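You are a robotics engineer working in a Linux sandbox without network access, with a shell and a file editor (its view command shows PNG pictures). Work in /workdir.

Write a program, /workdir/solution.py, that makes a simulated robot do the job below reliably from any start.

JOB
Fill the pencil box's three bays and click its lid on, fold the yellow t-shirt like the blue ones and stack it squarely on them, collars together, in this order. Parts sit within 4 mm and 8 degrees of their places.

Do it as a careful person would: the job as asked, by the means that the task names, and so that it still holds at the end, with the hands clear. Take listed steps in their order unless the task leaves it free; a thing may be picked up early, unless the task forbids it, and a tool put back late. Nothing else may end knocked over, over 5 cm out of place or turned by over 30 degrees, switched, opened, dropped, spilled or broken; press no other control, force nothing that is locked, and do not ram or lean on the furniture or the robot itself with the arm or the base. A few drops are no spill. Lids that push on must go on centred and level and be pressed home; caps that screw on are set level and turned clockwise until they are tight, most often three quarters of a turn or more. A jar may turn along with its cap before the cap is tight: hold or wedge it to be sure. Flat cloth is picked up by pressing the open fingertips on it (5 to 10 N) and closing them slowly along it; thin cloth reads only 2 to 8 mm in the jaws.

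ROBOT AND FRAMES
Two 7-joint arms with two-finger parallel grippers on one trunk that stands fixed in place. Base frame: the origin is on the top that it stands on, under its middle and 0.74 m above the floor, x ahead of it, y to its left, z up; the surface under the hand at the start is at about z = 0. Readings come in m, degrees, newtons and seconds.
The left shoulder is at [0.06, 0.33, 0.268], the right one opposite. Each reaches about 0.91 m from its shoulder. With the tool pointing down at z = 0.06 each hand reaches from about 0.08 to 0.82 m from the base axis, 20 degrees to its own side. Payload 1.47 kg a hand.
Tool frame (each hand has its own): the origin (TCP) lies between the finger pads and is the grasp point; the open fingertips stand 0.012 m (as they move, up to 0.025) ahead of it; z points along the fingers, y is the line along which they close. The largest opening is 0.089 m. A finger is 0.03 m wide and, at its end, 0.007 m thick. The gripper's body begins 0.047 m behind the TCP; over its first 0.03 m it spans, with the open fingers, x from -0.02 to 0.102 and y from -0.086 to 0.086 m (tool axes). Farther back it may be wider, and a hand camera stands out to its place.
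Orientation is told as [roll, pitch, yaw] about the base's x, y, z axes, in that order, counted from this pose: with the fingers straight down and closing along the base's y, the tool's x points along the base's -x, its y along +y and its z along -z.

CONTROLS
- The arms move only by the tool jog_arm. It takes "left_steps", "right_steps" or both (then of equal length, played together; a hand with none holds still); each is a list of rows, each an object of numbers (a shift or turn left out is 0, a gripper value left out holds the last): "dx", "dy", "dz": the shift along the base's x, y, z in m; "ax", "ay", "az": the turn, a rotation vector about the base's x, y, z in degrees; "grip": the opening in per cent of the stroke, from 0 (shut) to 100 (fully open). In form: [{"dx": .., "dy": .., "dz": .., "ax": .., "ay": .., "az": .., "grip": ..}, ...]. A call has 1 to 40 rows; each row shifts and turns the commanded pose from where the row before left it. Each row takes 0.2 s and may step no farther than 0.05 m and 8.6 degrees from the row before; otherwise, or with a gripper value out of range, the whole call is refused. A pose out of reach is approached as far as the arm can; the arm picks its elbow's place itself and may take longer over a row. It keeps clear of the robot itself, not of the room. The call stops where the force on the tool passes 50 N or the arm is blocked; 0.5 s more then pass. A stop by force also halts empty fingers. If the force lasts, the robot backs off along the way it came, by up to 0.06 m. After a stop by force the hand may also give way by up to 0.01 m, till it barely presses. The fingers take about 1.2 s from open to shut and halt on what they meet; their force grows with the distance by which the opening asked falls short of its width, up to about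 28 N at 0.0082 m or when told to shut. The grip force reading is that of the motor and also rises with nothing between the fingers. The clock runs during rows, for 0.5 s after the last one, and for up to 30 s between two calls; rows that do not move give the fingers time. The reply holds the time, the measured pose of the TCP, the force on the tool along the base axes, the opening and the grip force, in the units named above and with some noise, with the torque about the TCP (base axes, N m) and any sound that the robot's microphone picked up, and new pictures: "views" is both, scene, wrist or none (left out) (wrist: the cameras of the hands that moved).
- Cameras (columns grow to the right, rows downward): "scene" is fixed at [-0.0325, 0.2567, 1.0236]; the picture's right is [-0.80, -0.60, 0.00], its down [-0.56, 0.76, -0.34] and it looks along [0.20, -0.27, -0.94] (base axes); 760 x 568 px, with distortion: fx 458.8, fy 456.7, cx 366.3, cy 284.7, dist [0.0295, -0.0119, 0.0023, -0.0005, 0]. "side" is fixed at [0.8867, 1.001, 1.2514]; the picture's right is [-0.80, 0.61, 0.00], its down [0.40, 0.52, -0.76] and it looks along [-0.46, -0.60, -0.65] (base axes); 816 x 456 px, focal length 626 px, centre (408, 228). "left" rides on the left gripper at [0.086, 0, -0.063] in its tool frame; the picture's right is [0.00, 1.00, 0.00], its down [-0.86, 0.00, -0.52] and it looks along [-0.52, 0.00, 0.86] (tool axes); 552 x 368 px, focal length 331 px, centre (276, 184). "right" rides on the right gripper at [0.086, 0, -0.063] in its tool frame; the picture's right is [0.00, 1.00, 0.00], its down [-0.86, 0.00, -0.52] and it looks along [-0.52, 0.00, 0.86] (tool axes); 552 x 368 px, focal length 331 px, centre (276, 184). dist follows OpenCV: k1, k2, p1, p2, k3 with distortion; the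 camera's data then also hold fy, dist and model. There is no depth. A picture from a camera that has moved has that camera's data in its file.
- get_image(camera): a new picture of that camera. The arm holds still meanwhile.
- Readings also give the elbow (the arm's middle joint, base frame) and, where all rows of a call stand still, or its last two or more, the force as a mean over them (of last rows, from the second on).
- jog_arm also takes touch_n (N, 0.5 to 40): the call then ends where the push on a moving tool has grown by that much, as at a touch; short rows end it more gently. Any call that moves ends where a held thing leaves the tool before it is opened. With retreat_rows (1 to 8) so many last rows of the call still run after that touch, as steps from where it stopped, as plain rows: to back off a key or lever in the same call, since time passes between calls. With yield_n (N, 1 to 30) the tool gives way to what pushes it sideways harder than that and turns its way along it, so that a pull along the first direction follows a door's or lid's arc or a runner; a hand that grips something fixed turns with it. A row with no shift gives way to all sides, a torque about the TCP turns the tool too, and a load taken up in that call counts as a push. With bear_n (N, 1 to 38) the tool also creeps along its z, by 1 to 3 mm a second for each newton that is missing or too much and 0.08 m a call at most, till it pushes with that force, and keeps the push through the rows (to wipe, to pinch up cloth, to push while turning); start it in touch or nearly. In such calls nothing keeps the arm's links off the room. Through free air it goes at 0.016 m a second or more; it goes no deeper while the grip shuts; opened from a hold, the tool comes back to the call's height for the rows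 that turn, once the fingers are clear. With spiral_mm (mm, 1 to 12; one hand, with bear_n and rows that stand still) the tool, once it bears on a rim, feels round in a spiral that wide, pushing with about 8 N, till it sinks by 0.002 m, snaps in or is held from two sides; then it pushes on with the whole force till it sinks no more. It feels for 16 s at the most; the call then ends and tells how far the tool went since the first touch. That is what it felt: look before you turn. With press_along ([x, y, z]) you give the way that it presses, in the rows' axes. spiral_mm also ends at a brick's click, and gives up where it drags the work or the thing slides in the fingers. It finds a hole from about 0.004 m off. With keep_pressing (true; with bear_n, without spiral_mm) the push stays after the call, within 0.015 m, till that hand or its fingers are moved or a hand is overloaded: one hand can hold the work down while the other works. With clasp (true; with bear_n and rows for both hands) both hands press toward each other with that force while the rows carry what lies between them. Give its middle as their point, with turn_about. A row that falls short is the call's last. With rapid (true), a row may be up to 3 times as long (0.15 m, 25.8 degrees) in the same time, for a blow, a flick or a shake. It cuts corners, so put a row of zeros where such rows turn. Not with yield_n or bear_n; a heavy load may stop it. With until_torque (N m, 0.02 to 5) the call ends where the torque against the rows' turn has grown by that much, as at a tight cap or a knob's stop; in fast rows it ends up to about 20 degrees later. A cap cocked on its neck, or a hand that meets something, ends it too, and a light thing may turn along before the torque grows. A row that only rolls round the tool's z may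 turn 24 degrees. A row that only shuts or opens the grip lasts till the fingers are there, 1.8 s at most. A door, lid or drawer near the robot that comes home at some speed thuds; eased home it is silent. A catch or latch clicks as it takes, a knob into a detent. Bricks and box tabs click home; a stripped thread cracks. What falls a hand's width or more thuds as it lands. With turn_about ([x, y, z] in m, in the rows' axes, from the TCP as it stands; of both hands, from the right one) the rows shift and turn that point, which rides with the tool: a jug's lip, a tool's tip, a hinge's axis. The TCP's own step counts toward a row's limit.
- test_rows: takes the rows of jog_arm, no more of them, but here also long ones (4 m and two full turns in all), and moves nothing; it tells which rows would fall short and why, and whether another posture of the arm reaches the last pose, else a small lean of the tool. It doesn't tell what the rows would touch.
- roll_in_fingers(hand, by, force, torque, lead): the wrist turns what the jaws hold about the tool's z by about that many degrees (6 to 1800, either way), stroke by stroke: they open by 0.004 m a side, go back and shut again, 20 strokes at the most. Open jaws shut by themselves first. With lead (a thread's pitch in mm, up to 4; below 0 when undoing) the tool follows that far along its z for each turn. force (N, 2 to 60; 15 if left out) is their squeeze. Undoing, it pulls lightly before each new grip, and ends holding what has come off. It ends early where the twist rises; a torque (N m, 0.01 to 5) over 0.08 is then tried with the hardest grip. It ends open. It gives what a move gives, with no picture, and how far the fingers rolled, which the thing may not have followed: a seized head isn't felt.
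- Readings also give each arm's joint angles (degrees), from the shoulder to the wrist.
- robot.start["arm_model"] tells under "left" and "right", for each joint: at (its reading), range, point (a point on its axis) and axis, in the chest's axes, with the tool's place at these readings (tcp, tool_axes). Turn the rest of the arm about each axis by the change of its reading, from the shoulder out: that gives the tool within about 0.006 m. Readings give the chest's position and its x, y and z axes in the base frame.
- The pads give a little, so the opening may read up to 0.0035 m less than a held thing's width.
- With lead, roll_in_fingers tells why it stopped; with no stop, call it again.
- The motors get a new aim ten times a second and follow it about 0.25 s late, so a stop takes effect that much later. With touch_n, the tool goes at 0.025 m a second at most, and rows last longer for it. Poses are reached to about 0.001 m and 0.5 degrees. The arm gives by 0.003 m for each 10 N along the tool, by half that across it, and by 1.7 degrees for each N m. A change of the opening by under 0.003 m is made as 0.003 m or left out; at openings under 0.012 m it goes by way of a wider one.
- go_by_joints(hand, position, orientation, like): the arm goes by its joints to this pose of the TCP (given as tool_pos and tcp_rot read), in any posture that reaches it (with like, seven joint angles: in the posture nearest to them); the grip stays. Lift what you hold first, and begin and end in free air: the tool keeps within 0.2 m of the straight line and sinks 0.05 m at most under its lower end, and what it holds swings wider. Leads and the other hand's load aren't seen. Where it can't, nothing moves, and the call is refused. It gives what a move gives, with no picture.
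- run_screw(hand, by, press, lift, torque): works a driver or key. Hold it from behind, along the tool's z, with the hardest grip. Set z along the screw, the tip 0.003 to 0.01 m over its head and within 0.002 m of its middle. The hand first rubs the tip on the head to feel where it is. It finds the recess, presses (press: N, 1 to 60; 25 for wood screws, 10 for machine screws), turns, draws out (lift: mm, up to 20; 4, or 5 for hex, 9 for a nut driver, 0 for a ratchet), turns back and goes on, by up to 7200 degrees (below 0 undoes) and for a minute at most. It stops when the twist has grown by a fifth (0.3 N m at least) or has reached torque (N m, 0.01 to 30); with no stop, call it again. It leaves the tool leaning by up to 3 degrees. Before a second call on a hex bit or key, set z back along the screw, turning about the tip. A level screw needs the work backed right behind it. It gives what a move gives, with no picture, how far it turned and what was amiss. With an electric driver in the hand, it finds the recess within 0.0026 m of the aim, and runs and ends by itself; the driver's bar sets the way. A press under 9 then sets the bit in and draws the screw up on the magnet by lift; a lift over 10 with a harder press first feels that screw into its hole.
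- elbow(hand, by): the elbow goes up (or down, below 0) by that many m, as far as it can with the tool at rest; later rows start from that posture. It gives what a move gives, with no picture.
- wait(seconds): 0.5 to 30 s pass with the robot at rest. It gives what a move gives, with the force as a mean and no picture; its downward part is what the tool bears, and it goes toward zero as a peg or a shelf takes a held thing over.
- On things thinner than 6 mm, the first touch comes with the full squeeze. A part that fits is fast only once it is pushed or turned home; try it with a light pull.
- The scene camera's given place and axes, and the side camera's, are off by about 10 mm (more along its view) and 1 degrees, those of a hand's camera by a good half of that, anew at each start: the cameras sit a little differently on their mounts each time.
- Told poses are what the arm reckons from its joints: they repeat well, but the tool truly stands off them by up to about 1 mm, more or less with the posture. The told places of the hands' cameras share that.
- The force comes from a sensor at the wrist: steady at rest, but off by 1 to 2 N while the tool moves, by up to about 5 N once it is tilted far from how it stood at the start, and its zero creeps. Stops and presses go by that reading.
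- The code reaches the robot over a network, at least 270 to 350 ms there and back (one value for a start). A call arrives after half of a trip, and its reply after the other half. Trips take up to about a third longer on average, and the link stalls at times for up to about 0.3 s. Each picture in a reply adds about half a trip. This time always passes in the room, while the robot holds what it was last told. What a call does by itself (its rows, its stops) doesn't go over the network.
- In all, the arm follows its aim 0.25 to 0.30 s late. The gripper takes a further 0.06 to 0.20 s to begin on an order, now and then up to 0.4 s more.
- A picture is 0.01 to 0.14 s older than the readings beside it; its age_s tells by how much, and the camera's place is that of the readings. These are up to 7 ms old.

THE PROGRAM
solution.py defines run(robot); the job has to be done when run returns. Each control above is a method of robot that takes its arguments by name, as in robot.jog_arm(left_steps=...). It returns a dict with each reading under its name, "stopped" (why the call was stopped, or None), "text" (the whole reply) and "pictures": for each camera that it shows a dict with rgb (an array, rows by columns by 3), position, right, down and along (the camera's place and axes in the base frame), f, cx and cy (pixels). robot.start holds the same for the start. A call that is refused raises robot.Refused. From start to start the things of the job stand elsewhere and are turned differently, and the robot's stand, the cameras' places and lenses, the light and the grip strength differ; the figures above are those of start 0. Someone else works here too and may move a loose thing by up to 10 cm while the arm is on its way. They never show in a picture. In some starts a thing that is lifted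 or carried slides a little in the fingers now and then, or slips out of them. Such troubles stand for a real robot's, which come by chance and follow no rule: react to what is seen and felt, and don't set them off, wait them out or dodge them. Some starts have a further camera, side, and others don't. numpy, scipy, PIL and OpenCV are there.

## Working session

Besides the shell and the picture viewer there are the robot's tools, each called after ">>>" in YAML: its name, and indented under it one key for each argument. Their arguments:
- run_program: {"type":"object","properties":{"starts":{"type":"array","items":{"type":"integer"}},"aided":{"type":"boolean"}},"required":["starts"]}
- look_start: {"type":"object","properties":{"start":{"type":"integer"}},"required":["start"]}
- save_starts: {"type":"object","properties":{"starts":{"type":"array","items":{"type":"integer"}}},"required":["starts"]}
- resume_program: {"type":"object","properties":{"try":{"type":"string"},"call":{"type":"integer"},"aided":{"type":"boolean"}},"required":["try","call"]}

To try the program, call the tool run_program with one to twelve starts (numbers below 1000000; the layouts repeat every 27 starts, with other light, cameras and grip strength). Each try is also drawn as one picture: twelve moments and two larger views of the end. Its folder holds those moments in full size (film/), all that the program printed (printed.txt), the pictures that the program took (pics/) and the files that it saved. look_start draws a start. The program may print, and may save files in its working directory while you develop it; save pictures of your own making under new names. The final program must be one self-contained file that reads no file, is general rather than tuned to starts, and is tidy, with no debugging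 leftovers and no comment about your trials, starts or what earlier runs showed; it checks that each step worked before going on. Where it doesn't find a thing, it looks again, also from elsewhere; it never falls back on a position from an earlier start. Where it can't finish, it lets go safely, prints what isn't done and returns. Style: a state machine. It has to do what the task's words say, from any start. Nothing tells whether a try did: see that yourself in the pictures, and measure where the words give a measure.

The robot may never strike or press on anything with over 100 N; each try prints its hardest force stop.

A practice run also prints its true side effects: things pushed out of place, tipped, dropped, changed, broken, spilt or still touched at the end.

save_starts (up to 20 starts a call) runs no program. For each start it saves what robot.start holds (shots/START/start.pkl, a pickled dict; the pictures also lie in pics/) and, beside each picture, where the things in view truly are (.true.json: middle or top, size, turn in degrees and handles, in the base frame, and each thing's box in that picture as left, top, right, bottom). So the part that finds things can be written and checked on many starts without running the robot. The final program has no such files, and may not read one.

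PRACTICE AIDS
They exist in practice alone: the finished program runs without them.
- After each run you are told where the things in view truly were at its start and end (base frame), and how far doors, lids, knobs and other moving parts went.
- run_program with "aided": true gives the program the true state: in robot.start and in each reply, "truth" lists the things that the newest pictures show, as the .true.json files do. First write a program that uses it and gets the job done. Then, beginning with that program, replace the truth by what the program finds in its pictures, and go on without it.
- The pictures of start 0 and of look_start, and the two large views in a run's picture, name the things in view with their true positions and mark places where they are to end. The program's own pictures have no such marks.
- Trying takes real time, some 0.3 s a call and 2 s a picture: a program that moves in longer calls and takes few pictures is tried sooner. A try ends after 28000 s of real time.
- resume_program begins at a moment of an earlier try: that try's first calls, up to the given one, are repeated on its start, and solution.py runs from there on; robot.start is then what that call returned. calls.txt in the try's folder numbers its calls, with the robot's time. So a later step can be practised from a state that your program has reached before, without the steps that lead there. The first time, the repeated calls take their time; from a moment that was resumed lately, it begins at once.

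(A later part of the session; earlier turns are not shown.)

View /workdir/view/a.png

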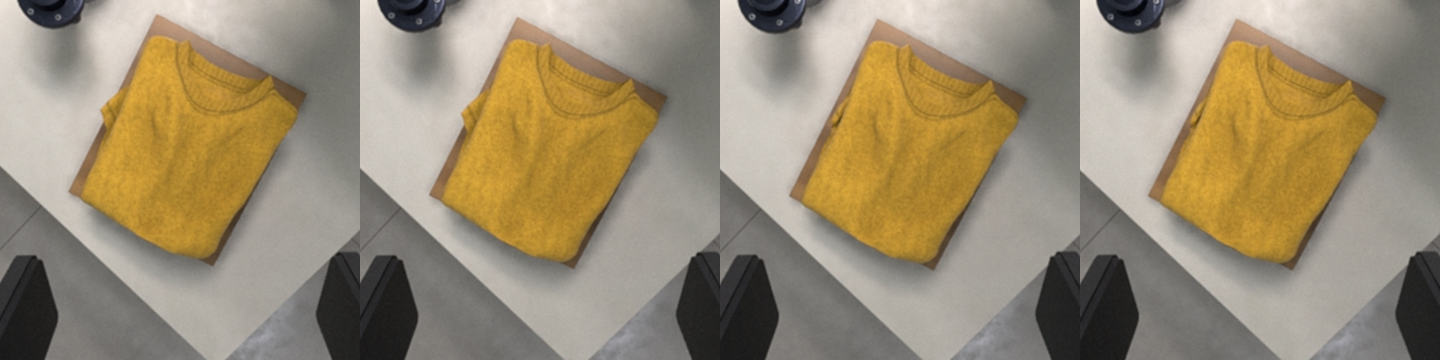

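```bash
cd /workdir && wc -l src/*.py && cat src/70_job.py
```

```text
    99 src/00_head.py
    59 src/05_things.py
   108 src/10_view.py
   542 src/20_arm.py
    57 src/22_look.py
   178 src/25_stroke.py
    77 src/30_room.py
   123 src/32_box.py
    60 src/34_items.py
   412 src/40_desk.py
   139 src/50_shape.py
    92 src/55_folds.py
   176 src/60_laundry.py
   180 src/70_job.py
  2302 total


# ---------------------------------------------------------------- the state machine

class Job:
    """Each state is a method that does or checks one step and gives the name of the next state."""
    GOALS = ["fill the pencil box", "click its lid on", "fold the yellow t-shirt", "stack it squarely on the blue ones"]
    # For each state: the goal that it serves, how often it may be entered, and the state that follows a setback in it.
    STATES = {"survey": (0, 3, "survey"),
              "overview": (0, 36, "overview"),
              "calibrate": (0, 3, "overview"),
              "fill": (0, 44, "overview"),
              "check_bays": (0, 12, "overview"),
              "cover": (1, 10, "overview"),
              "find_lid": (1, 4, "find_lid"),
              "press": (1, 6, "find_lid"),
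              "find_pile": (2, 2, "find_pile"),
              "fetch": (2, 6, "fetch"),
              "spread": (2, 5, "spread"),
              "smooth": (2, 8, "smooth"),
              "fold_sides": (2, 10, "fold_sides"),
              "fold_half": (2, 4, "fold_sides"),
              "line_up": (3, 9, "line_up"),
              "stack": (3, 4, "square_up"),
              "square_up": (3, 5, "square_up")}

    def __init__(self, robot):
        self.rig = Rig(robot)
        self.visits = Counter()
        self.desk = self.laundry = None

    def run(self):
        state, trouble = "survey", "the step has no effect"
        while state != "done":
            goal, limit, fallback = self.STATES[state]
            self.visits[state] += 1
            if self.visits[state] > limit:
                print("Not done: %s (%s: %s)." % ("; ".join(self.GOALS[goal:]), state, trouble))
                break
            try:
                state = getattr(self, state)()
            except (Setback, ValueError, IndexError, TypeError) as setback:
                state, trouble = fallback, setback
                self.make_safe()

    def make_safe(self):
        """Put down what is held, and take the hands off the work."""
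        for step in ([self.desk.set_down] if self.desk else []) + [self.rig.lift_off]:
            with suppress(Setback):
                step()

    # the room

    def survey(self):
        rig = self.rig
        for hand in HANDS:
            if self.visits["survey"] > 1:
                rig.shift(hand, (rig.arms[hand].shoulder + (0.25, 0, 0.05) - rig.pose(hand)[0]) / 2)
            rig.grip(hand, WIDE_OPEN)
            rig.mountings[hand] = fit_fingers([rig.picture(hand)])[0]
        scene = rig.picture("scene")
        board, heap = find_board(scene), find_heap(scene, None)
        if not board or heap is None:
            raise Setback("the scene camera does not show the work")
        bench = find_bench([scene], Place(board.out((-0.2, -0.27)), board.angle))
        rig.walls, rig.heaps["shirt"] = walls_round(bench), heap_capsule(heap)
        self.desk, self.laundry = Desk(rig, bench, board), Laundry(rig, heap)
        return "overview"

    def refit_bench(self, views):
        self.desk.bench = find_bench(views, self.desk.bench)
        self.rig.walls = walls_round(self.desk.bench)

    def overview(self):
        """Find the school things: at first, once the hands' cameras are calibrated, and whenever they may have moved."""
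        desk = self.desk
        desk.search({item.name for item in ITEMS + [LID]} - desk.seated | (set() if desk.box else {"pencil box"}))
        self.refit_bench([desk.overview])
        return "fill" if len(desk.hands) == 2 or desk.hands and self.visits["calibrate"] > 1 else "calibrate"

    def calibrate(self):
        for hand in HANDS:
            if hand not in self.desk.hands:
                self.desk.calibrate(hand)
        return "overview"

    # the pencil box

    def fill(self):
        item = next((item for item in ITEMS if item.name not in self.desk.seated), None)
        if not item:
            return "check_bays"
        hand = self.desk.put_on_box(item)
        if not hand:
            return "overview"
        if not self.desk.lies_down(hand, item):
            raise Setback("the %s does not lie down in its bay" % item.name)
        self.desk.seated.add(item.name)
        return "fill"

    def check_bays(self):
        if self.desk.is_covered():
            self.desk.make_room(LID)
            return "overview"
        self.desk.seated -= self.desk.misplaced()
        return "cover" if len(self.desk.seated) == len(ITEMS) else "fill"

    def cover(self):
        self.desk.closed = False
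        return "press" if self.desk.put_on_box(LID) else "overview"

    def find_lid(self):
        self.desk.search([LID.name])
        return "press" if same_place(self.desk.places[LID.name], self.desk.box, 0.008, 8) else "overview"

    def press(self):
        """The lid is home if it has clicked and is down, or if it is down from end to end."""
        self.desk.closed, self.rig.heard, down = True, "", []
        for along in (0.0, 0.04, -0.04):
            down.append(abs(self.desk.press_lid(along) - CLOSED_HEIGHT) < 0.0025)
            if down[-1] and "snap" in self.rig.heard:
                return "find_pile"
        return "find_pile" if all(down) else "cover"

    # the shirt

    def find_pile(self):
        self.refit_bench([self.desk.overview, self.laundry.find_pile(self.desk.bench)])
        self.laundry.choose_bed(self.desk.bench)
        return "fetch"

    def fetch(self):
        return "fetch" if self.laundry.fetch() else "spread"

    def spread(self):
        self.laundry.spread()
        return "smooth"

    def smooth(self):
        laundry = self.laundry
        shape = laundry.see_spread()
        laundry.frame = shape.body(laundry.frame)
        if not shape.is_spread(laundry.frame):
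            return "spread"
        if shape.is_flat(shape.aligned(laundry.frame)):
            return "fold_sides"
        laundry.lift_by_hem(shape, high=self.visits["smooth"] > 1)
        return "smooth"

    def fold_sides(self):
        return "fold_sides" if self.laundry.fold_side() else "fold_half"

    def fold_half(self):
        self.laundry.fold_half()
        return "line_up"

    def line_up(self):
        laundry = self.laundry
        laundry.look_at_pile(laundry.pile.xy)
        laundry.see_packet(0.0)
        return "line_up" if laundry.line_up() else "stack"

    def stack(self):
        self.laundry.stack()
        return "square_up"

    def square_up(self):
        laundry = self.laundry
        if laundry.misfit() > SQUARE_ENOUGH:
            if not laundry.reaches_pile():
                return "line_up"
            laundry.tug()
            return "square_up"
        neat = np.abs(laundry.size - PILE_SIZE).max() < 0.025
        print("Done." if neat else "Not done: the yellow t-shirt lies on the blue ones, but is not folded to their size.")
        return "done"


def run(robot):
    Job(robot).run()
```

```bash
cd /workdir && cat src/55_folds.py
```

```text
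# ---------------------------------------------------------------- the strokes that fold a shirt
# The fingers open before the last waypoint of each, so that the cloth runs out of them and lies down flat.

# Ways up for the hem, as (distance past the fold in the shirt's top, height). The low one leaves the sleeves lying.
LOW_LIFT = [(-0.2, 0.14), (-0.05, 0.24), (0.03, 0.25), (-0.02, 0.305)]
HIGH_LIFT = [(-0.29, 0.15), (-0.13, 0.3), (0.01, 0.39), (-0.09, 0.325)]
SQUARE_ENOUGH = 0.018
BITE = 0.026  # how much of the folded edge the fingers take
BIAS = [0.15, 0.13]


def spreading(cuff, side, bed):
    """Lift a cuff's corner till the shirt hangs free, then lay the shirt down on the bed, hem first."""
    inward = bed.angle - side * np.pi / 2
    turn, start = wrap(inward - cuff.angle), cuff.out((0.019, 0))
    track = [(bed.out((x, side * y)), z, turn, UPRIGHT) for x, y, z in
             ((0.04, 0.217, 0.41), (0.075, 0.232, 0.32), (0.21, 0.232, 0.17), (0.345, 0.232, 0.014), (0.345, 0.24, 0.02))]
    return Stroke(start, cuff.angle + np.pi / 2, [((2 * start + track[0][0]) / 3, 0.28, turn / 2, UPRIGHT)] + track, 0.5, hover=0.12)


def hem_lift(frame, corners, fold, bed, way):
    """Hang the shirt up by its hem, so that its top falls flat, and lay it back on the bed."""
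    half = np.linalg.norm(corners[0] - corners[1]) / 2
    strokes = []
    for (x, y), side in zip(corners, SIDES):
        up = [(frame.out((fold + dx, y)), z) for dx, z in way]
        down = [(bed.out((to, side * (half + out))), z) for to, out, z in
                ((0.21, 0, 0.26), (0.11, 0, 0.15), (0.045, 0, 0.06), (0.018, 0, 0.012), (0, 0.015, 0.014))]
        strokes.append(Stroke(frame.out((x, y)), frame.angle + side * 0.7, [(*point, 0.0, UPRIGHT) for point in up + down], 0.35))
    return strokes


def arch(frame, start, end, rise, lean, last_height, trail):
    """Waypoints that swing a point of the cloth over a fold line; the fingers come to point back at the fold."""
    start, end = frame.out([start, end])
    half, back = np.linalg.norm(start - end) / 2, unit(start - end)
    return [(start + (end - start) * f, 0.012 + (last_height - 0.012) * f + half * rise * h, 0.0, back * lean * f)
            for f, h in ((0.2, 0.65), (0.5, 1.0), (0.8, 0.6), (1.0, 0.0))] + [(end - back * trail, last_height + 0.002, 0.0, back * lean)]


def side_fold(frame, point, trail):
    """Fold a point of the shirt's side over the crease, which runs a little inward toward the hem."""
    side = np.sign(point[1])
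    crease = Place((0, side * 0.088), side * 0.04)
    end = crease.out(crease.into(point) * (1, -1))
    return Stroke(frame.out(point), frame.angle + side * 0.1, arch(frame, point, end, 0.75, 0.8, 0.014 + 0.022 * point[0], trail),
                  0.25 + point[0])


def half_fold(frame, point, line):
    """Take a shoulder over a line to the hem, and so much farther that the fold is drawn tight and the sleeves stay inside."""
    (x, y), drag = point, 0.085
    way = arch(frame, (x + drag, y), (2 * line - x + drag, y), 0.65, 0.6, 0.024, 0.035)
    way[0] = frame.out((x + 0.015, y)), 0.17, 0.0, UPRIGHT
    return Stroke(frame.out(point), frame.angle + np.pi / 2, way, lean=heading(frame.angle - np.pi / 2) * 0.35 * np.sign(y))


def tucking(frame, point, excess, ground):
    """Push in, with the flat of the shut fingers, a point that sticks out of the folded shirt's flank."""
    outward = np.array([0, np.sign(point[1])])
    start, end = frame.out([point + outward * 0.018, point - outward * (excess + 0.006)])
    way = [(spot, ground + 0.003, 0.0, UPRIGHT) for spot in (start, end, start)]
    return Stroke(start, frame.angle, way, 0.15, height=ground + 0.02)


def towing(frame, length, pile, gate):
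    """Draw the folded shirt by its folded edge up onto the pile, from the collars' end; if there is a gate, through that."""
    turn, ahead, back = wrap(pile.angle - frame.angle), heading(frame.angle) * 0.3, heading(pile.angle) * 0.75
    start = frame.out((BITE - SCOOP - length / 2, 0))
    way = [(start, 0.055, 0.0, ahead)]
    if gate:
        turn, ramp = turn + BIAS[0], Place(pile.out((-0.09, 0)), pile.angle + BIAS[1])
        way += [(gate.out((0.02, 0)), 0.1, 0.0, ahead), ((gate.out((-0.1, 0)) + ramp.out((0.26, 0))) / 2, 0.12, turn / 2, ahead),
                (ramp.out((0.19, 0)), 0.12, turn, back), (ramp.out((0.09, 0)), 0.11, turn, back)]
    else:
        turn += 0.06
        way += [(pile.out((x, 0)), 0.11, turn, back) for x in (0.13, 0.0)]
    way += [(pile.out((x - length / 2, 0)), PILE_HEIGHT + z, turn, back) for x, z in ((0.021, 0.018), (-0.004, 0.022))]
    return Stroke(start, frame.angle + np.pi / 2, way, 0.0)


def tugging(frame, size, pile):
    """Draw the folded shirt square on the pile, by the point of its rim that has farthest to go outward."""
    rim, normals = outline_points(SQUARE * (size / 2 - 0.022), 0.045)
    ways = frame.into(pile.out(rim)) - rim
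    usable = (normals[:, 0] < 0.5) & (np.abs(pile.into(frame.out(rim))) < PILE_SIZE / 2 - 0.015).all(1)
    k = np.argmax((ways * normals).sum(1) + np.linalg.norm(ways, axis=1) / 2 + usable)
    turn, height = wrap(pile.angle - frame.angle), PILE_HEIGHT + 0.018
    way = [(pile.out(rim[k] + normals[k] * out), height, turn, UPRIGHT) for out in (0.0, 0.016)]
    return Stroke(frame.out(rim[k]), frame.angle + angle_of(normals[k]) + np.pi / 2, way, 0.2, height=PILE_HEIGHT + 0.004)
```

```bash
cd /workdir && cat src/60_laundry.py
```

```text
# ---------------------------------------------------------------- folding and stacking the yellow shirt

class Laundry:
    """Knows where the yellow shirt and the pile lie, and works on the shirt.

    The shirt is folded on the bed: a stretch of the bench that both hands reach. Where the robot stands between the bed
    and the pile, the folded shirt passes through a gate between the mast and an arm's column."""

    def __init__(self, rig, heap):
        self.rig, self.middle = rig, heap
        self.bench = self.gate = self.bed = self.pile = self.frame = self.size = None

    def choose_bed(self, bench):
        self.bench = bench
        mast, column = bench.into((0, 0))[0], self.rig.arms["right"].shoulder[:2]
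        self.gate = Place(column * 0.43, angle_of(column) + np.pi / 2) if mast > BENCH[1, 0] / 2 else None
        away, back, angle = (-0.51, 0.55, -15) if self.gate else (0.585, 0.535, 188)
        self.frame = self.bed = Place(bench.out((mast + away, back)), bench.angle + np.radians(angle))

    # looking

    def see(self, outline, distance, z=0.004):
        """The shirt's shape, expected within an outline; looked for from other places if it doesn't show whole."""
        shape, points = None, at_height(outline, z)
        for slant in SLANTS:
            try:
                shape = Shape(look(self.rig, points, distance, slant=slant), points.mean(0), z)
                self.middle = shape.middle
                if shape.whole:
                    break
            except Setback:
                self.middle = find_heap(self.rig.picture("scene"), self.middle)
            points, distance = points + at_height(self.middle, z) - points.mean(0), min(distance + 0.08, 0.56)
        if not shape:
            raise Setback("the yellow shirt is nowhere to be seen")
        return shape

    def see_spread(self):
        return self.see(self.frame.out(SHIRT * 1.04 - (0.01, 0)), 0.53)

    def see_packet(self, ground):
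        """Look at the folded shirt. Its frame is now at its middle, headed toward the collar."""
        shape = self.see(ring(self.frame.xy, 0.165), 0.36, ground + 0.012)
        self.frame, self.size = shape.packet(self.frame)
        return shape

    def set_pile(self, pile):
        self.pile = pile
        self.rig.heaps["pile"] = (*at_height(pile.out([(-0.06, 0), (0.06, 0)]), -0.1), 0.17)

    def look_at_pile(self, near):
        """A picture that shows the whole pile near a point, or None."""
        for slant in SLANTS[:1] + SLANTS:
            view = look(self.rig, ring(near, 0.17, PILE_HEIGHT), 0.36, slant=slant)
            points = blue_cloth(view, near)
            if points is None:
                break
            if pile := pile_place(points):
                self.set_pile(pile)
                return view
            near = points.mean(0)
        return None

    def find_pile(self, bench):
        """Look where the scene camera shows blue cloth, and then along the bench. Gives a picture of the pile."""
        hints = [points.mean(0) for points in self.rig.picture("scene").blobs("blue", PILE_HEIGHT, step=0.004) if len(points) > 1200]
        for near in hints + list(bench.out(list(product((1.0, 0.6, 0.2), (0.2, 0.55))))):
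            with suppress(Refusal):
                if view := self.look_at_pile(near):
                    return view
        raise Setback("the blue shirts are nowhere to be seen")

    # handling

    def work(self, strokes, halts=()):
        action = Action(self.rig, strokes).approach()
        action.pinch(0.027)
        action.carry(0.027, halts=halts)

    def fetch(self):
        """Drag the heap to the middle of the bed, turned so that each hand has one of its ends. False if it is there already."""
        shape = self.see(ring(self.middle, 0.16), 0.38, 0.02)
        via, goal, turn = ((0.21, -0.02), (0.33, 0.09), 0.0) if self.gate else ((0.282, 0.133), (0.26, 0), -1.05)
        via, goal = self.bed.out([via, goal])
        self.rig.heaps["shirt"] = heap_capsule(shape.middle)
        if np.linalg.norm(shape.middle - goal) < 0.07:
            return False
        left = min(np.linalg.norm(shape.middle - goal) / np.linalg.norm(via - goal), 1)
        way = [(goal + (via - goal) * left, 0.03, 0.0, UPRIGHT), (goal, 0.03, turn * left, UPRIGHT)]
        action = Action(self.rig, [Stroke(shape.middle, self.bench.angle + 0.35, way, 1.5, height=0.03, hover=0.11)]).approach()
        action.descend(0.06, (0.02, 0.0))
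        action.shut([grip_row(0.0)])
        action.carry(0.06, step=0.03, trailing=0)
        self.middle, self.rig.heaps["shirt"] = goal, heap_capsule(goal)
        return True

    def spread(self):
        """Open the heap out by the two corners that lie farthest apart: the cuffs."""
        corners = self.see(ring(self.middle, 0.16), 0.38).corners()
        if len(corners) < 2:
            raise Setback("the heap shows no corners to take it by")
        ends = max(product(corners, repeat=2), key=lambda pair: np.linalg.norm(pair[0].xy - pair[1].xy))
        ends = sorted(ends, key=lambda end: -self.bed.into(end.xy)[1])
        self.work([spreading(end, side, self.bed) for end, side in zip(ends, SIDES)])
        self.rig.heaps.pop("shirt", None)
        self.frame = self.bed

    def lift_by_hem(self, shape, high):
        frame = self.frame
        fold = min(shape.tip(frame, (1, 0), (0.3, 0), 0.07)[0], frame.into(self.bed.out((0.39, 0)))[0])
        corners = [shape.hem_corner(frame, side) for side in SIDES]
        self.work(hem_lift(frame, corners, fold, self.bed, HIGH_LIFT if high else LOW_LIFT), () if high else (1, 2, 3, 4))
        self.frame = self.bed

    def fold_side(self):
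        """Fold in what stands out at one side. False if both sides are in."""
        shape = self.see_spread()
        self.frame = frame = shape.aligned(self.frame)
        for side in SIDES:
            corners = (shape.hem_corner(frame, side), 0.006), (shape.cuff_corner(frame, side), 0.035)
            if strokes := [side_fold(frame, point, trail) for point, trail in corners if point[1] * side > 0.1 + 0.05 * point[0]]:
                self.work(strokes)
                return True
        return False

    def fold_half(self):
        shape = self.see(self.frame.out(list(product((-0.02, 0.45), (-0.12, 0.12)))), 0.45, 0.008)
        self.frame = frame = shape.aligned(self.frame)
        line = shape.collar(frame)[:, 0].mean() - 0.245
        self.work([half_fold(frame, shape.shoulder_corner(frame, side), line) for side in SIDES])
        self.frame = Place(frame.out((line - 0.035, 0)), frame.angle + np.pi)

    def line_up(self):
        """Slide the folded shirt to where the way onto the pile begins. False if it is there already."""
        lane, distance = (self.gate, 0.24) if self.gate else (self.pile, 0.3)
        goal = Place(lane.out((distance, 0)), lane.angle)
        turn = wrap(goal.angle - self.frame.angle)
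        if abs(turn) < 0.1 and np.linalg.norm(goal.xy - self.frame.xy) < 0.018:
            return False
        way = [(goal.out((-0.03, 0)), 0.01, turn, None)]
        action = Action(self.rig, [Stroke(self.frame.out((-0.03, 0)), self.frame.angle, way, 0.8, height=0.01)]).approach()
        action.descend(WIDE_OPEN, (0.02, 0.003, -0.008))
        action.slide(4)
        self.frame = goal
        return True

    def tuck(self, point, excess, ground):
        action = Action(self.rig, [tucking(self.frame, point, excess, ground)]).approach()
        action.descend(0.0, [0.012])
        unhindered(action.follow(range(3, action.last + 1), 0.015))

    def stack(self):
        action = Action(self.rig, [towing(self.frame, self.size[0], self.pile, self.gate)]).approach()
        action.scoop(heading(self.frame.angle))
        action.carry(0.04, step=0.035)
        self.frame = self.pile

    def misfit(self):
        """Look at the shirt on the pile. Gives how far its corners are from lying square and centred, at the most."""
        points = blue_cloth(self.see_packet(PILE_HEIGHT).view, self.pile.xy)
        if points is not None:
            bounds = np.percentile(self.pile.into(points), [1, 99], axis=0)
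            self.set_pile(Place(self.pile.out((bounds - np.clip(bounds, -PILE_SIZE / 2, PILE_SIZE / 2)).sum(0)), self.pile.angle))
        corners = SQUARE * self.size / 2
        return np.abs(self.pile.into(self.frame.out(corners)) - corners).max()

    def reaches_pile(self):
        return (np.abs(self.pile.into(self.frame.out((0.03 - self.size[0] / 2, 0)))) < PILE_SIZE / 2 + (0.0, 0.02)).all()

    def tug(self):
        action = Action(self.rig, [tugging(self.frame, self.size, self.pile)]).approach()
        action.pinch(0.045, 5)
        action.carry(0.04, step=0.025)
        self.frame = self.pile
```

```bash
cd /workdir && cat src/25_stroke.py src/50_shape.py
```

```text
# ---------------------------------------------------------------- ways for a hand that works on cloth

SCOOP = 0.02  # how far a hand moves in while it scoops up an edge
UPRIGHT = np.zeros(2)
DOWN = [0, 0, -1]


def tip_pose(point, side, lean):
    """The pose that puts the lowest corner of the fingertips on a point."""
    axes = tool_axes(side, lean)
    corner = -0.013 * np.clip(axes[..., 2, 0] / 0.2, -1, 1)[..., None] * axes[..., 0]
    return point - axes[..., 2] * TIP - corner, axes


def tip_height(pose):
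    position, axes = pose
    return position[2] + axes[2, 2] * (TIP + 0.001) - 0.014 * abs(axes[2, 0])


def raised(pose, by):
    return pose[0] + UP * by, pose[1]


def shifted(offset):
    return lambda pose, tag: ((pose[0] + offset)[None], pose[1][None], np.zeros(1), tag[None])


def withdrawn(pose, tag):
    """A stage that draws the fingers out of the cloth, backward and up."""
    return shifted(UP * 0.045 - pose[1][:, 2] * 0.03)(pose, tag)


def carried(point, turn, wish, shoulder):
    """A stage that takes the fingertips to a point, turned and leaned since the pinch as wished or as reach demands.

    With no wish, both fingertips stay level. A tag is (camera side and tilt at the pinch, present lean)."""
    outward = angle_of(point - shoulder)
    spread = [heading(outward + a) * np.radians(size) for size, angles in
              ((0, [0]), (18, np.arange(6) * 1.047), (33, np.arange(8) * 0.785), (47, [0, 0.6, -0.6, 1.3, -1.3]),
               (62, [0, 0.5, -0.5]), (78, [0, 0.35, -0.35])) for a in angles]

    def stage(pose, tag):
        side, tilt, lean = tag[0] + turn, tag[1], tag[2:]
        ridge, across = heading(side), heading(side + np.pi / 2)
        if wish is None:
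            change = np.radians([0, 12, -12, 24, -24, 36, -36])
            leans, cost = np.outer(np.clip(tilt + change, -0.85, 0.85), ridge), np.abs(change)
        else:
            best = wish + ridge * tilt
            leans = np.array(spread + [lean, (best + lean) / 2] + [best + across * f for f in (0, -0.3, 0.3, -0.6, 0.6)])
            cost = ((leans - best) ** 2).sum(1) + 0.2 * ((leans - lean) ** 2).sum(1) + 2 * ((leans - best) @ ridge) ** 2
        near = np.linalg.norm(leans - lean, axis=1) < 1.0
        tags = np.hstack([np.tile(tag[:2], (near.sum(), 1)), leans[near]])
        return (*tip_pose(point, np.full(len(tags), side), leans[near]), cost[near], tags)
    return stage


class Stroke:
    """Take hold of cloth at a point, with the fingers' flats along the angle ridge, and carry it through waypoints.

    A waypoint is (point, height, turn since the pinch, wished lean since the pinch). slack is how far the fingers may
    be turned from the ridge, and lean is wished at the pinch. The poses of a plan are: over the cloth, on it,
    just lifted, one for each waypoint, and withdrawn."""

    def __init__(self, point, ridge, waypoints, slack=0.25, lean=UPRIGHT, height=0.0, hover=0.07):
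        self.point, self.ridge, self.waypoints = point, ridge, waypoints
        self.slack, self.lean, self.height, self.hover = slack, lean, height, hover

    def plan(self, rig, hand, count, others=None, **effort):
        """The hand rests at its last waypoint till count of them are over."""
        turns = np.linspace(-1, 1, 3 + 2 * int(self.slack / 0.45)) if self.slack else [0.0]
        turn, flip, tilt = (g.ravel() for g in np.meshgrid(turns, [0, np.pi], np.radians(np.arange(-48, 49, 12))))
        sides = self.ridge + turn * self.slack + flip
        leans = (heading(sides) * tilt).T
        cost = (0.3 + self.slack) * turn ** 2 + 3.0 * ((leans - self.lean) ** 2).sum(1)
        first = (*tip_pose(at_height(self.point, self.height + self.hover), sides, leans), cost,
                 np.column_stack([sides, tilt, leans]))
        stages = [shifted(-UP * self.hover), shifted(UP * 0.012)]
        stages += [carried(at_height(point, height), turn, wish, rig.arms[hand].shoulder)
                   for point, height, turn, wish in self.waypoints]
        stages += [shifted(0 * UP)] * (count - len(self.waypoints))
        return rig.plan(hand, first, stages + [withdrawn], others, **effort)


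def plan_strokes(rig, strokes):
    """Plans for one stroke, or for two that are made together; the cheapest way to share them out is taken."""
    count = max(len(stroke.waypoints) for stroke in strokes)
    for effort in ({"width": 24, "wild": 10}, {"width": 70, "wild": 30}):
        alone = {(k, hand): stroke.plan(rig, hand, count, **effort) for k, stroke in enumerate(strokes) for hand in HANDS}
        options = []
        for (k, hand), lead in alone.items():
            if lead and len(strokes) == 1:
                options.append([lead])
            elif lead and alone[1 - k, other_hand(hand)]:
                options.append([lead, strokes[1 - k].plan(rig, other_hand(hand), count, lead.postures, **effort)][::1 - 2 * k])
        options = [plans for plans in options if all(plans)]
        if options:
            return min(options, key=lambda plans: sum(plan.cost for plan in plans))
    raise Refusal("the hands cannot reach the work as it lies")


class Action:
    """The making of one stroke, or of two together."""

    def __init__(self, rig, strokes):
        self.rig, self.plans = rig, plan_strokes(rig, strokes)
        self.hands, self.last = [plan.hand for plan in self.plans], len(self.plans[0].poses) - 1

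    def jog(self, rows, **options):
        return self.rig.jog({hand: rows for hand in self.hands}, **options)

    def follow(self, indices, step):
        return self.rig.jog(self.rig.rows({plan.hand: [plan.poses[k] for k in indices] for plan in self.plans}, step), most=16)

    def approach(self):
        self.rig.take_up(self.plans)
        return self

    def descend(self, opening, heights):
        """Bring the opened fingers down through these heights over the work."""
        self.jog([grip_row(opening)])
        ways = {plan.hand: [raised(plan.poses[1], z) for z in heights] for plan in self.plans}
        unhindered(self.rig.jog(self.rig.rows(ways)))

    def shut(self, rows, **options):
        self.jog(rows, **options)
        if min(self.rig.width(hand) for hand in self.hands) < 0.001:
            self.break_off(0.04)
            raise Setback("the fingers took no cloth")

    def pinch(self, opening, force=7):
        self.descend(opening, (0.016, 0.006, 0.002))
        self.shut([{}, {}, grip_row(0.0)], bear_n=force, press_along=DOWN)

    def scoop(self, inward):
        """Take a thick edge: one finger stays where it bears on the cloth, and the other one sweeps the edge up to it."""
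        self.descend(0.05, (0.03, 0.015, 0.008))
        dx, dy = inward * SCOOP / 3
        self.shut([{}, {}] + [dict(grip_row(opening), dx=dx, dy=dy) for opening in (0.035, 0.02, 0.0)], bear_n=7, press_along=DOWN)

    def carry(self, opening, step=0.048, halts=(), trailing=1):
        """Take the held cloth through the waypoints, resting at some, and open the fingers before the trailing ones.

        If a hand loses its cloth on the way up, or is hindered, the cloth is laid back."""
        summit = np.argmax([tip_height(pose) for pose in self.plans[0].poses[:-1]])
        first = 2
        for last in [3 + halt for halt in halts] + [self.last - 1 - trailing]:
            leg = range(first, last + 1)
            stopped = self.follow(leg, step)["stopped"]
            if stopped:
                at = min(leg, key=lambda k: np.linalg.norm(self.plans[0].poses[k][0] - self.rig.pose(self.hands[0])[0]))
                if at < summit or "left the tool" not in stopped or len(self.hands) == 1:
                    if max(self.rig.width(hand) for hand in self.hands) > 0.001:
                        self.follow(range(max(at - 1, 2), 1, -1), 0.035)
                    self.break_off(opening)
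                    raise Setback(stopped)
                self.follow(range(at, last + 1), step)
            first = last + 1
        self.jog([grip_row(opening)])
        self.withdraw(first)

    def break_off(self, opening):
        self.jog([grip_row(opening)])
        self.jog([{"dz": 0.025}] * 2)

    def withdraw(self, first):
        for begin in (first, self.last, self.last):
            if not self.follow(range(begin, self.last + 1), 0.03)["stopped"]:
                return

    def slide(self, force, step=0.03):
        """Bear down on the work and take it along through the waypoints."""
        rows = self.rig.rows({plan.hand: plan.poses[3:-1] for plan in self.plans}, step,
                             {plan.hand: plan.poses[1] for plan in self.plans})
        self.rig.jog({hand: [{}] + rows[hand] for hand in rows}, most=24, bear_n=force, press_along=DOWN)
        self.withdraw(self.last)


# ---------------------------------------------------------------- seeing the shirts

# Half of the yellow shirt lying flat: x runs from the middle of the hem to the collar, y to the side.
HEM, ARMPIT, CUFF_LOW, CUFF, SHOULDER, COLLAR, NAPE = HALF_SHIRT = np.array(
    [(0, 0.157), (0.255, 0.157), (0.243, 0.198), (0.322, 0.254), (0.392, 0.135), (0.437, 0.052), (0.424, 0)])
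SHIRT = np.vstack([HALF_SHIRT * [1, -1], HALF_SHIRT[-2::-1]])
SIDES = np.array([1, -1])
PILE_SIZE, PILE_HEIGHT = np.array([0.229, 0.189]), 0.048


class Shape:
    """The outline of the yellow shirt on a level plane, as one picture shows it."""
    STEP = 0.0015

    def __init__(self, view, near, z):
        grid = grid_points(Place(near, 0), 0.45, self.STEP)
        mask = (view.sample(view.mask("shirt"), at_height(grid, z)) > 0.5).astype(np.uint8)
        mask = cv2.morphologyEx(cv2.morphologyEx(mask, cv2.MORPH_OPEN, disc(2)), cv2.MORPH_CLOSE, disc(3))
        outlines = cv2.findContours(mask, cv2.RETR_EXTERNAL, cv2.CHAIN_APPROX_NONE)[0]
        outline = max(outlines, key=cv2.contourArea, default=None)
        if outline is None or cv2.contourArea(outline) * self.STEP ** 2 < 0.012:
            raise Setback("the yellow shirt is not in view")
        self.view, self.origin = view, grid[0, 0]
        self.mask = cv2.drawContours(0 * mask, [outline], 0, 1, -1)
        self.points = grid[self.mask > 0]
        self.edge = self.origin + outline[:, 0] * self.STEP
        self.middle, self.area = self.points.mean(0), len(self.points) * self.STEP ** 2
        self.whole = (picture_margin(view.project(at_height(self.edge, z)), 18) < 2).mean() < 0.02

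    def covers(self, points):
        cells = np.clip(np.round((points - self.origin) / self.STEP).astype(int), 0, len(self.mask) - 1)
        return self.mask[cells[..., 1], cells[..., 0]] > 0

    def tip(self, frame, direction, near=(0, 0), within=np.inf):
        """The farthest point of the outline along a direction, among those near a point; all in a frame."""
        edge = frame.into(self.edge)
        return edge[np.argmax(edge @ direction - 100 * np.maximum(np.linalg.norm(edge - near, axis=1) - within, 0))]

    def flanks(self, frame, first, last):
        """Where the outline runs on the left and on the right of the frame's axis, between two distances along it."""
        x, y = frame.into(self.edge).T
        return np.percentile(np.r_[y[(x > first) & (x < last)], 0.0], [75, 25])

    def collar(self, frame):
        return np.array([self.tip(frame, (1, 0.1 * side), COLLAR * (1, side), 0.05) for side in SIDES])

    def hem_corner(self, frame, side):
        """Where to take hold of a corner of the hem."""
        return self.tip(frame, (-1, side)) + (0.014, -side * 0.015)

    def cuff_corner(self, frame, side):
        """Where to take hold of a sleeve."""
        cuff, cloth = self.tip(frame, (0.25, side), CUFF * (1, side), 0.13), frame.into(self.points)
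        return cuff + unit(cloth[np.linalg.norm(cloth - cuff, axis=1) < 0.03].mean(0) - cuff) * 0.019

    def shoulder_corner(self, frame, side):
        """Where to take hold of a shoulder once the sides are folded in."""
        return self.tip(frame, (1, side * 2.0)) - (0.012, side * 0.014)

    def body(self, frame):
        """The frame of the spread shirt, from its sides and hem, starting at a rough one."""
        left, right = (frame.out(self.tip(frame, (-1, side * 0.6))) for side in SIDES)
        frame = Place((left + right) / 2, angle_of(left - right) - np.pi / 2)
        for _ in range(2):
            x, y = frame.into(self.edge).T
            sides = [(x > 0.04) & (x < 0.2) & (np.abs(side * y - HEM[1]) < 0.04) for side in SIDES]
            hem = (np.abs(x) < 0.06) & (np.abs(y) < 0.11)
            if min(part.sum() for part in (*sides, hem)) < 40:
                break
            slope, offset = np.mean([np.polyfit(x[side], y[side], 1) for side in sides], 0)
            frame = Place(frame.out((np.median(x[hem]), offset)), frame.angle + np.arctan(slope))
        return frame

    def is_spread(self, frame):
        """Whether the shirt's lower half lies open."""
        filled = self.covers(grid_points(Place(frame.out((0.11, 0)), frame.angle), (0.08, 0.12), 0.01)).mean()
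        return filled > 0.93 and abs(np.ptp(self.flanks(frame, 0.03, 0.13)) - 2 * HEM[1]) < 0.04

    def is_flat(self, frame):
        """Whether the collar and both shoulders lie out too."""
        return self.collar(frame)[:, 0].min() > 0.412 and self.covers(frame.out([(0.388, 0.1), (0.388, -0.1)])).all()

    def aligned(self, frame):
        """The frame from the middle of the hem to that of the collar, starting at a rough one; sides may be folded in."""
        flanks = self.flanks(frame, 0.03, 0.13)
        unfolded = flanks * SIDES > 0.13
        offset = (flanks - SIDES * 0.155)[unfolded].mean() if unfolded.any() else flanks.mean()
        x, y = frame.into(self.edge).T
        hem = frame.out((np.percentile(x[np.abs(y - offset) < 0.06], 22), offset))
        return Place(hem, angle_of(frame.out(self.collar(frame).mean(0)) - hem))

    def packet(self, frame):
        """The frame at the middle of the folded shirt, headed toward the collar as a rough one is, and its size."""
        angle = frame.angle + wrap(rectangle(self.points)[0].angle - frame.angle, np.pi / 2)
        frame, size = extents(self.points, angle)
        x, y = frame.into(self.edge).T
        flanks = [(np.abs(x / size[0] + 0.07) < 0.32) & (y * side > 0) for side in SIDES]
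        spine = (np.abs(y / size[1]) < 0.36) & (x < 0)
        slopes = [np.polyfit(x[part], y[part], 1)[0] for part in flanks] + [-np.polyfit(y[spine], x[spine], 1)[0]]
        frame, size = extents(self.points, angle + np.clip(np.mean(slopes), -0.2, 0.2))
        return Place(frame.out((0, frame.into(self.middle)[1])), frame.angle), size

    def stray(self, frame):
        """The point that sticks out farthest from a flank of the folded shirt, in its frame, and by how much."""
        edge, found = frame.into(self.edge), []
        for side in SIDES:
            x, y = edge[(np.abs(edge[:, 0] + 0.008) < 0.078) & (edge[:, 1] * side > 0)].T
            inner = x < np.inf
            for _ in range(4):
                out = (y - np.polyval(np.polyfit(x[inner], y[inner], 1), x)) * side
                inner = out <= np.percentile(out, 60)
            found.append((np.array([x, y])[:, np.argmax(out)], out.max()))
        return max(found, key=lambda pair: pair[1])

    def corners(self, radius=0.022):
        """The outline's sharp points, each as a place that is headed into the cloth."""
        rim = heading(np.radians(np.arange(0, 360, 4))).T
        inside = np.mean([self.covers(self.edge[:, None] + rim * radius * f) for f in (0.5, 0.75, 1)], 0)
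        share = ndimage.gaussian_filter1d(inside.mean(1), 1, mode="wrap")
        sharp = (share == ndimage.minimum_filter1d(share, 21, mode="wrap")) & (share < 0.38)
        return [Place(point, angle_of(weights @ rim)) for point, weights in zip(self.edge[sharp], inside[sharp])]


def blue_cloth(view, near):
    """The points of the biggest blue patch at the height of the pile's top; none if there is only a speck."""
    patches = view.blobs("blue", PILE_HEIGHT - 0.006, near, 0.33, 0.0015, 0.02)
    return patches[0] if patches and len(patches[0]) > 1500 else None


def pile_place(points):
    """The pile of blue shirts, headed toward its collars: the end whose corners slope away. None if it doesn't show whole."""
    place, size = rectangle(points, 0.3)
    if np.abs(size - PILE_SIZE + 0.015).max() > 0.02:
        return None
    x, y = place.into(points).T
    in_corner = (np.abs(x) > size[0] / 2 - 0.025) & (np.abs(y) > size[1] / 2 - 0.03)
    return Place(place.xy, place.angle + np.pi * (x[in_corner].sum() > 0))
```

```bash
cd /workdir && cat exp/dev.py exp/side.py exp/r68.py; cat tools/mock2.py
```

```text
# ======== development wrapper
import time, pickle, os, sys, builtins, traceback
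np.set_printoptions(precision=3,suppress=True,legacy='1.25',linewidth=250)
_T0=time.time(); MOCK='START' in os.environ
_LOG=sys.stdout if MOCK else open('log.txt','w',buffering=1)
def log(*a): builtins.print(*a,file=_LOG)
START=int(os.environ['START']) if MOCK else int(os.getcwd().split('start')[-1].split('_')[0])
Place.__repr__=lambda s:'(%.3f, %.3f, %.1f)'%(*s.xy,np.degrees(wrap(s.angle)))
Item.__repr__=lambda s:s.name
_call=Rig.call; _n=[0]; FILM=[False]; MAXCALLS=[800,4500]
def _logged(self,control,**a):
    t=time.time(); _n[0]+=1
    if _n[0]>MAXCALLS[0] or time.time()-_T0>MAXCALLS[1]: raise KeyError('practice limit')
    try: r=_call(self,control,**a)
    except Setback as e:
        log('  #%d'%_n[0],e); raise
    if MOCK: return r
    hs=[h for h in HANDS if a.get('hand')==h or h+'_steps' in a]
    log('  #%d %s real %.1f (%.0f) t=%s'%(_n[0],control,time.time()-t,time.time()-_T0,r.get('time_s')),(r.get('stopped') or '')[:90],*[(h[0],r[h+'_tool_pos'],r[h+'_wrist_force'],r[h+'_gripper_width']) for h in hs if h+'_tool_pos' in r])
    if r.get('heard'): log('HEARD',_n[0],r['heard'])
    with open('calls.pkl','ab') as f: pickle.dump((control,a,{k:v for k,v in r.items() if k!='pictures'}),f)
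    return r
Rig.call=_logged
def tap(cls,name,tag,after=None):
    f=getattr(cls,name) if cls else globals()[name]
    def g(*a,**k):
        r=f(*a,**k); log(tag,*(after(r,*a,**k) if after else [r])); return r
    if cls: setattr(cls,name,g)
    else: globals()[name]=g
class _P(pickle.Pickler):
    def persistent_id(s,o):
        if o is s.robot: return 'robot'
        if isinstance(o,type) and o.__module__==Job.__module__: return o.__name__
class _U(pickle.Unpickler):
    def persistent_load(s,i): return s.robot if i=='robot' else globals()[i]
def _state(name):
    f=getattr(Job,name)
    def g(self):
        log('STATE',name,self.visits[name],'call',_n[0],'real %.0f'%(time.time()-_T0),'t',self.rig.now.get('time_s'))
        if not MOCK:
            with open('state_%03d_%s.pkl'%(_n[0],name),'wb') as o: p=_P(o); p.robot=self.rig.robot; now=self.rig.now; self.rig.now=None; p.dump(self); self.rig.now=now
        try: return f(self)
        except Setback as e: log('SETBACK',name,e); raise
        except Exception: log('ERROR',traceback.format_exc()); raise
    setattr(Job,name,g)
for _name in Job.STATES: _state(_name)
def rel(a,b): return '(%.3f, %.3f, %.1f)'%(*b.into(a.xy),np.degrees(wrap(a.angle-b.angle)))
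tap(None,'plan_strokes','PLANS',lambda plans,rig,strokes:[[(p.hand[0],round(float(p.cost),1),int(np.degrees(wrap(angle_of(p.poses[1][1][:,1])+np.pi/2-k.ridge,np.pi))),[int(np.degrees(np.arccos(min(1,-a[2,2])))) for _,a in p.poses[2:-1]]) for p,k in zip(plans,strokes)]])
tap(None,'find_bench','BENCH',lambda b,*a:[b.into((0,0)),round(np.degrees(b.angle),1)]); tap(None,'find_board','BOARD'); tap(Desk,'pull_away','PULL',lambda r,d,i:[i])
tap(Desk,'feel_top','TOP',lambda r,*a:['%.4f'%r]); tap(Desk,'press_lid','LIDTOP',lambda r,*a:['%.4f'%r]); tap(Desk,'misplaced','MISPLACED')
tap(Shape,'is_spread','SPREAD',lambda r,s,f:[r,s.flanks(f,0.03,0.13),'area %.3f'%s.area,s.whole])
tap(Shape,'is_flat','FLAT',lambda r,s,f:[r,s.collar(f).tolist() and s.collar(f).ravel()])
tap(None,'side_fold','SIDE',lambda r,f,p,t:[p]); tap(None,'half_fold','HALF',lambda r,f,p,l:[p,'%.3f'%l])
tap(Shape,'packet','PACKET',lambda r,s,f:[r[0],r[1],'%.3f'%(s.area/r[1].prod()),s.whole])
tap(None,'pile_place','PILE',lambda r,p:[r,rectangle(p,0.3)[1]])
tap(Laundry,'misfit','ONPILE',lambda r,L:['%.3f'%r,rel(L.frame,L.pile),L.size])
tap(None,'tugging','TUG',lambda r,f,*a:[f.into(r.point),f.into(r.waypoints[0][0])])
tap(None,'spreading','CUFF',lambda r,c,s,bed:[rel(c,bed)])
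def resume(robot,path):
    with open(path,'rb') as f: u=_U(f); u.robot=robot; job=u.load()
    for a in job.rig.arms.values(): a.links,a.centres,a.radii=a._balls()
    job.rig.cargo=None
    job.rig.now={}; n=int(os.path.basename(path)[6:9])
    with open(os.path.dirname(path)+'/calls.pkl','rb') as f:
        for _ in range(n-sum('was refused' in l and l.startswith('  #') and int(l.split()[0][1:])<=n for l in open(os.path.dirname(path)+'/log.txt'))): job.rig.now.update(pickle.load(f)[2])
    job.rig.now.update(robot.start); name=os.path.basename(path)[10:-4]; job.visits[name]-=1; job.visits['survey']=0
    Job.survey=lambda self:name; job.desk.foiled={}
    return job
tap(Desk,'move_by_feel','ASIDE',lambda r,d,p,g:[g,g.hold,'lean',int(np.degrees(np.arccos(min(1,-p.poses[1][1][2,2]))))])
tap(Desk,'close_look','UPRIGHT',lambda r,d,h,i:[i,r])
_cf=Rig.can_follow
def _cf2(self,plan):
    r=_cf(self,plan); off=np.abs(self.joints(plan.hand)-plan.postures[0]).max()
    if not r and off<0.22: log('NOFOLLOW',plan.hand,'%.2f'%off)
    return r
Rig.can_follow=_cf2
tap(Shape,'stray','STRAY',lambda r,*a:['%.4f'%r[1],r[0]])
_run=run
def run(robot):
    job=Job(robot); job.run()
    L=job.laundry
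    if L and L.pile and not MOCK:
        for a in (0.6,-2.2):
            with suppress(Setback):
                look(job.rig,ring(L.pile.xy,0.12,0.05),0.3,slant=heading(L.pile.angle+a)*1.3); log('SLANT')
def run(robot):
    job=resume(robot,'/workdir/runs/032_start1092/state_288_stack.pkl'); L=job.laundry
    L.stack()
    for t in range(2):
        L.misfit(); p,e=L.see_packet(PILE_HEIGHT).stray(L.frame)
        if e<0.007: return
        L.tuck(p,e,PILE_HEIGHT)
    L.see_packet(PILE_HEIGHT).stray(L.frame)
"""Dry run of the cloth chain with drawn shapes."""
import sys,os,time
os.environ['OMP_NUM_THREADS']='1'; os.environ['OPENBLAS_NUM_THREADS']='1'
import numpy as np
sys.path.insert(0,'/workdir/tools')
from mock import Mock
from cam import truth
import cv2
for i in sys.argv[1:]:
    os.environ['START']=i; print('=====',i); t0=time.time()
    G={'__name__':'sol'}; exec(open('/workdir/solution.py').read(),G); Place=G['Place']; L=G['Laundry']; J=G['Job']; T=truth(int(i)%27)
    class V:
        def __init__(s,poly): s.poly=poly
        def mask(s,c): return None
        def blobs(s,*a): return []
        def project(s,p): return p[:,:2]*0+[276,100]
        def sample(s,im,grid):
            o=grid[0,0,:2]; d=grid[0,1,0]-o[0]; m=np.zeros(grid.shape[:2],np.uint8); cv2.fillPoly(m,[((s.poly-o)/d).astype(np.int32)],1); return m
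    def see(self,outline,distance,z=0.004):
        G['look'](self.rig,G['at_height'](outline,z),distance); v=job.visits
        if v['fetch']==1: poly=G['ring'](np.array(T['yellow t-shirt']['centre'][:2]),0.1)[:,:2]
        elif not v['smooth']: poly=Place(self.middle,self.bench.angle+np.radians(0 if self.gate else -50)).out(np.array([(-.16,-.03),(-.09,-.1),(.02,-.11),(.09,0),(.125,.055),(.06,.11),(-.06,.06)])+[.012,.004])
        elif v['square_up']==1: poly=Place(self.frame.out((0.01,0.015)),self.frame.angle-0.15).out([(-.11,-.09),(.11,-.09),(.11,.09),(-.11,.09)])
        elif v['line_up']: poly=self.frame.out([(-.11,-.09),(.11,-.09),(.11,.09),(-.11,.09)])
        else:
            P=G['SHIRT'].copy()
            if v['smooth']==1: P[:,0]=np.minimum(P[:,0],0.3)+0.07
            if v['fold_sides']>1: P[:,1]=np.minimum(P[:,1],0.09)
            if v['fold_sides']>2: P[:,1]=np.maximum(P[:,1],-0.09)
            poly=self.frame.out(P)
        sh=G['Shape'](V(poly),poly.mean(0),z); self.middle=sh.middle; return sh
    L.see=see
    def lap(self,near):
        G['look'](self.rig,G['ring'](near,0.17,0.048),0.36)
        t=T.get('folded t-shirt'); self.set_pile(Place(t['centre'],np.radians(t['yaw']+90)) if t else Place(job.desk.bench.out((0.97,0.19)),job.desk.bench.angle+np.pi/2)); return True
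    L.look_at_pile=lap
    def search(self,names):
        b=[t for n,t in T.items() if 'board' in n and 'shirt' not in n]
        rng=np.random.default_rng(int(i))
        self.board=Place(np.array(b[0]['centre'][:2] if b else self.board.xy)+rng.normal(0,0.004,2),self.board.angle)
    G['Desk'].search=search; J.calibrate=lambda s:'find_pile'; J.refit_bench=lambda s,v:None
    job=J(Mock(int(i)%27,G)); job.run(); print('cpu',time.time()-t0)
```

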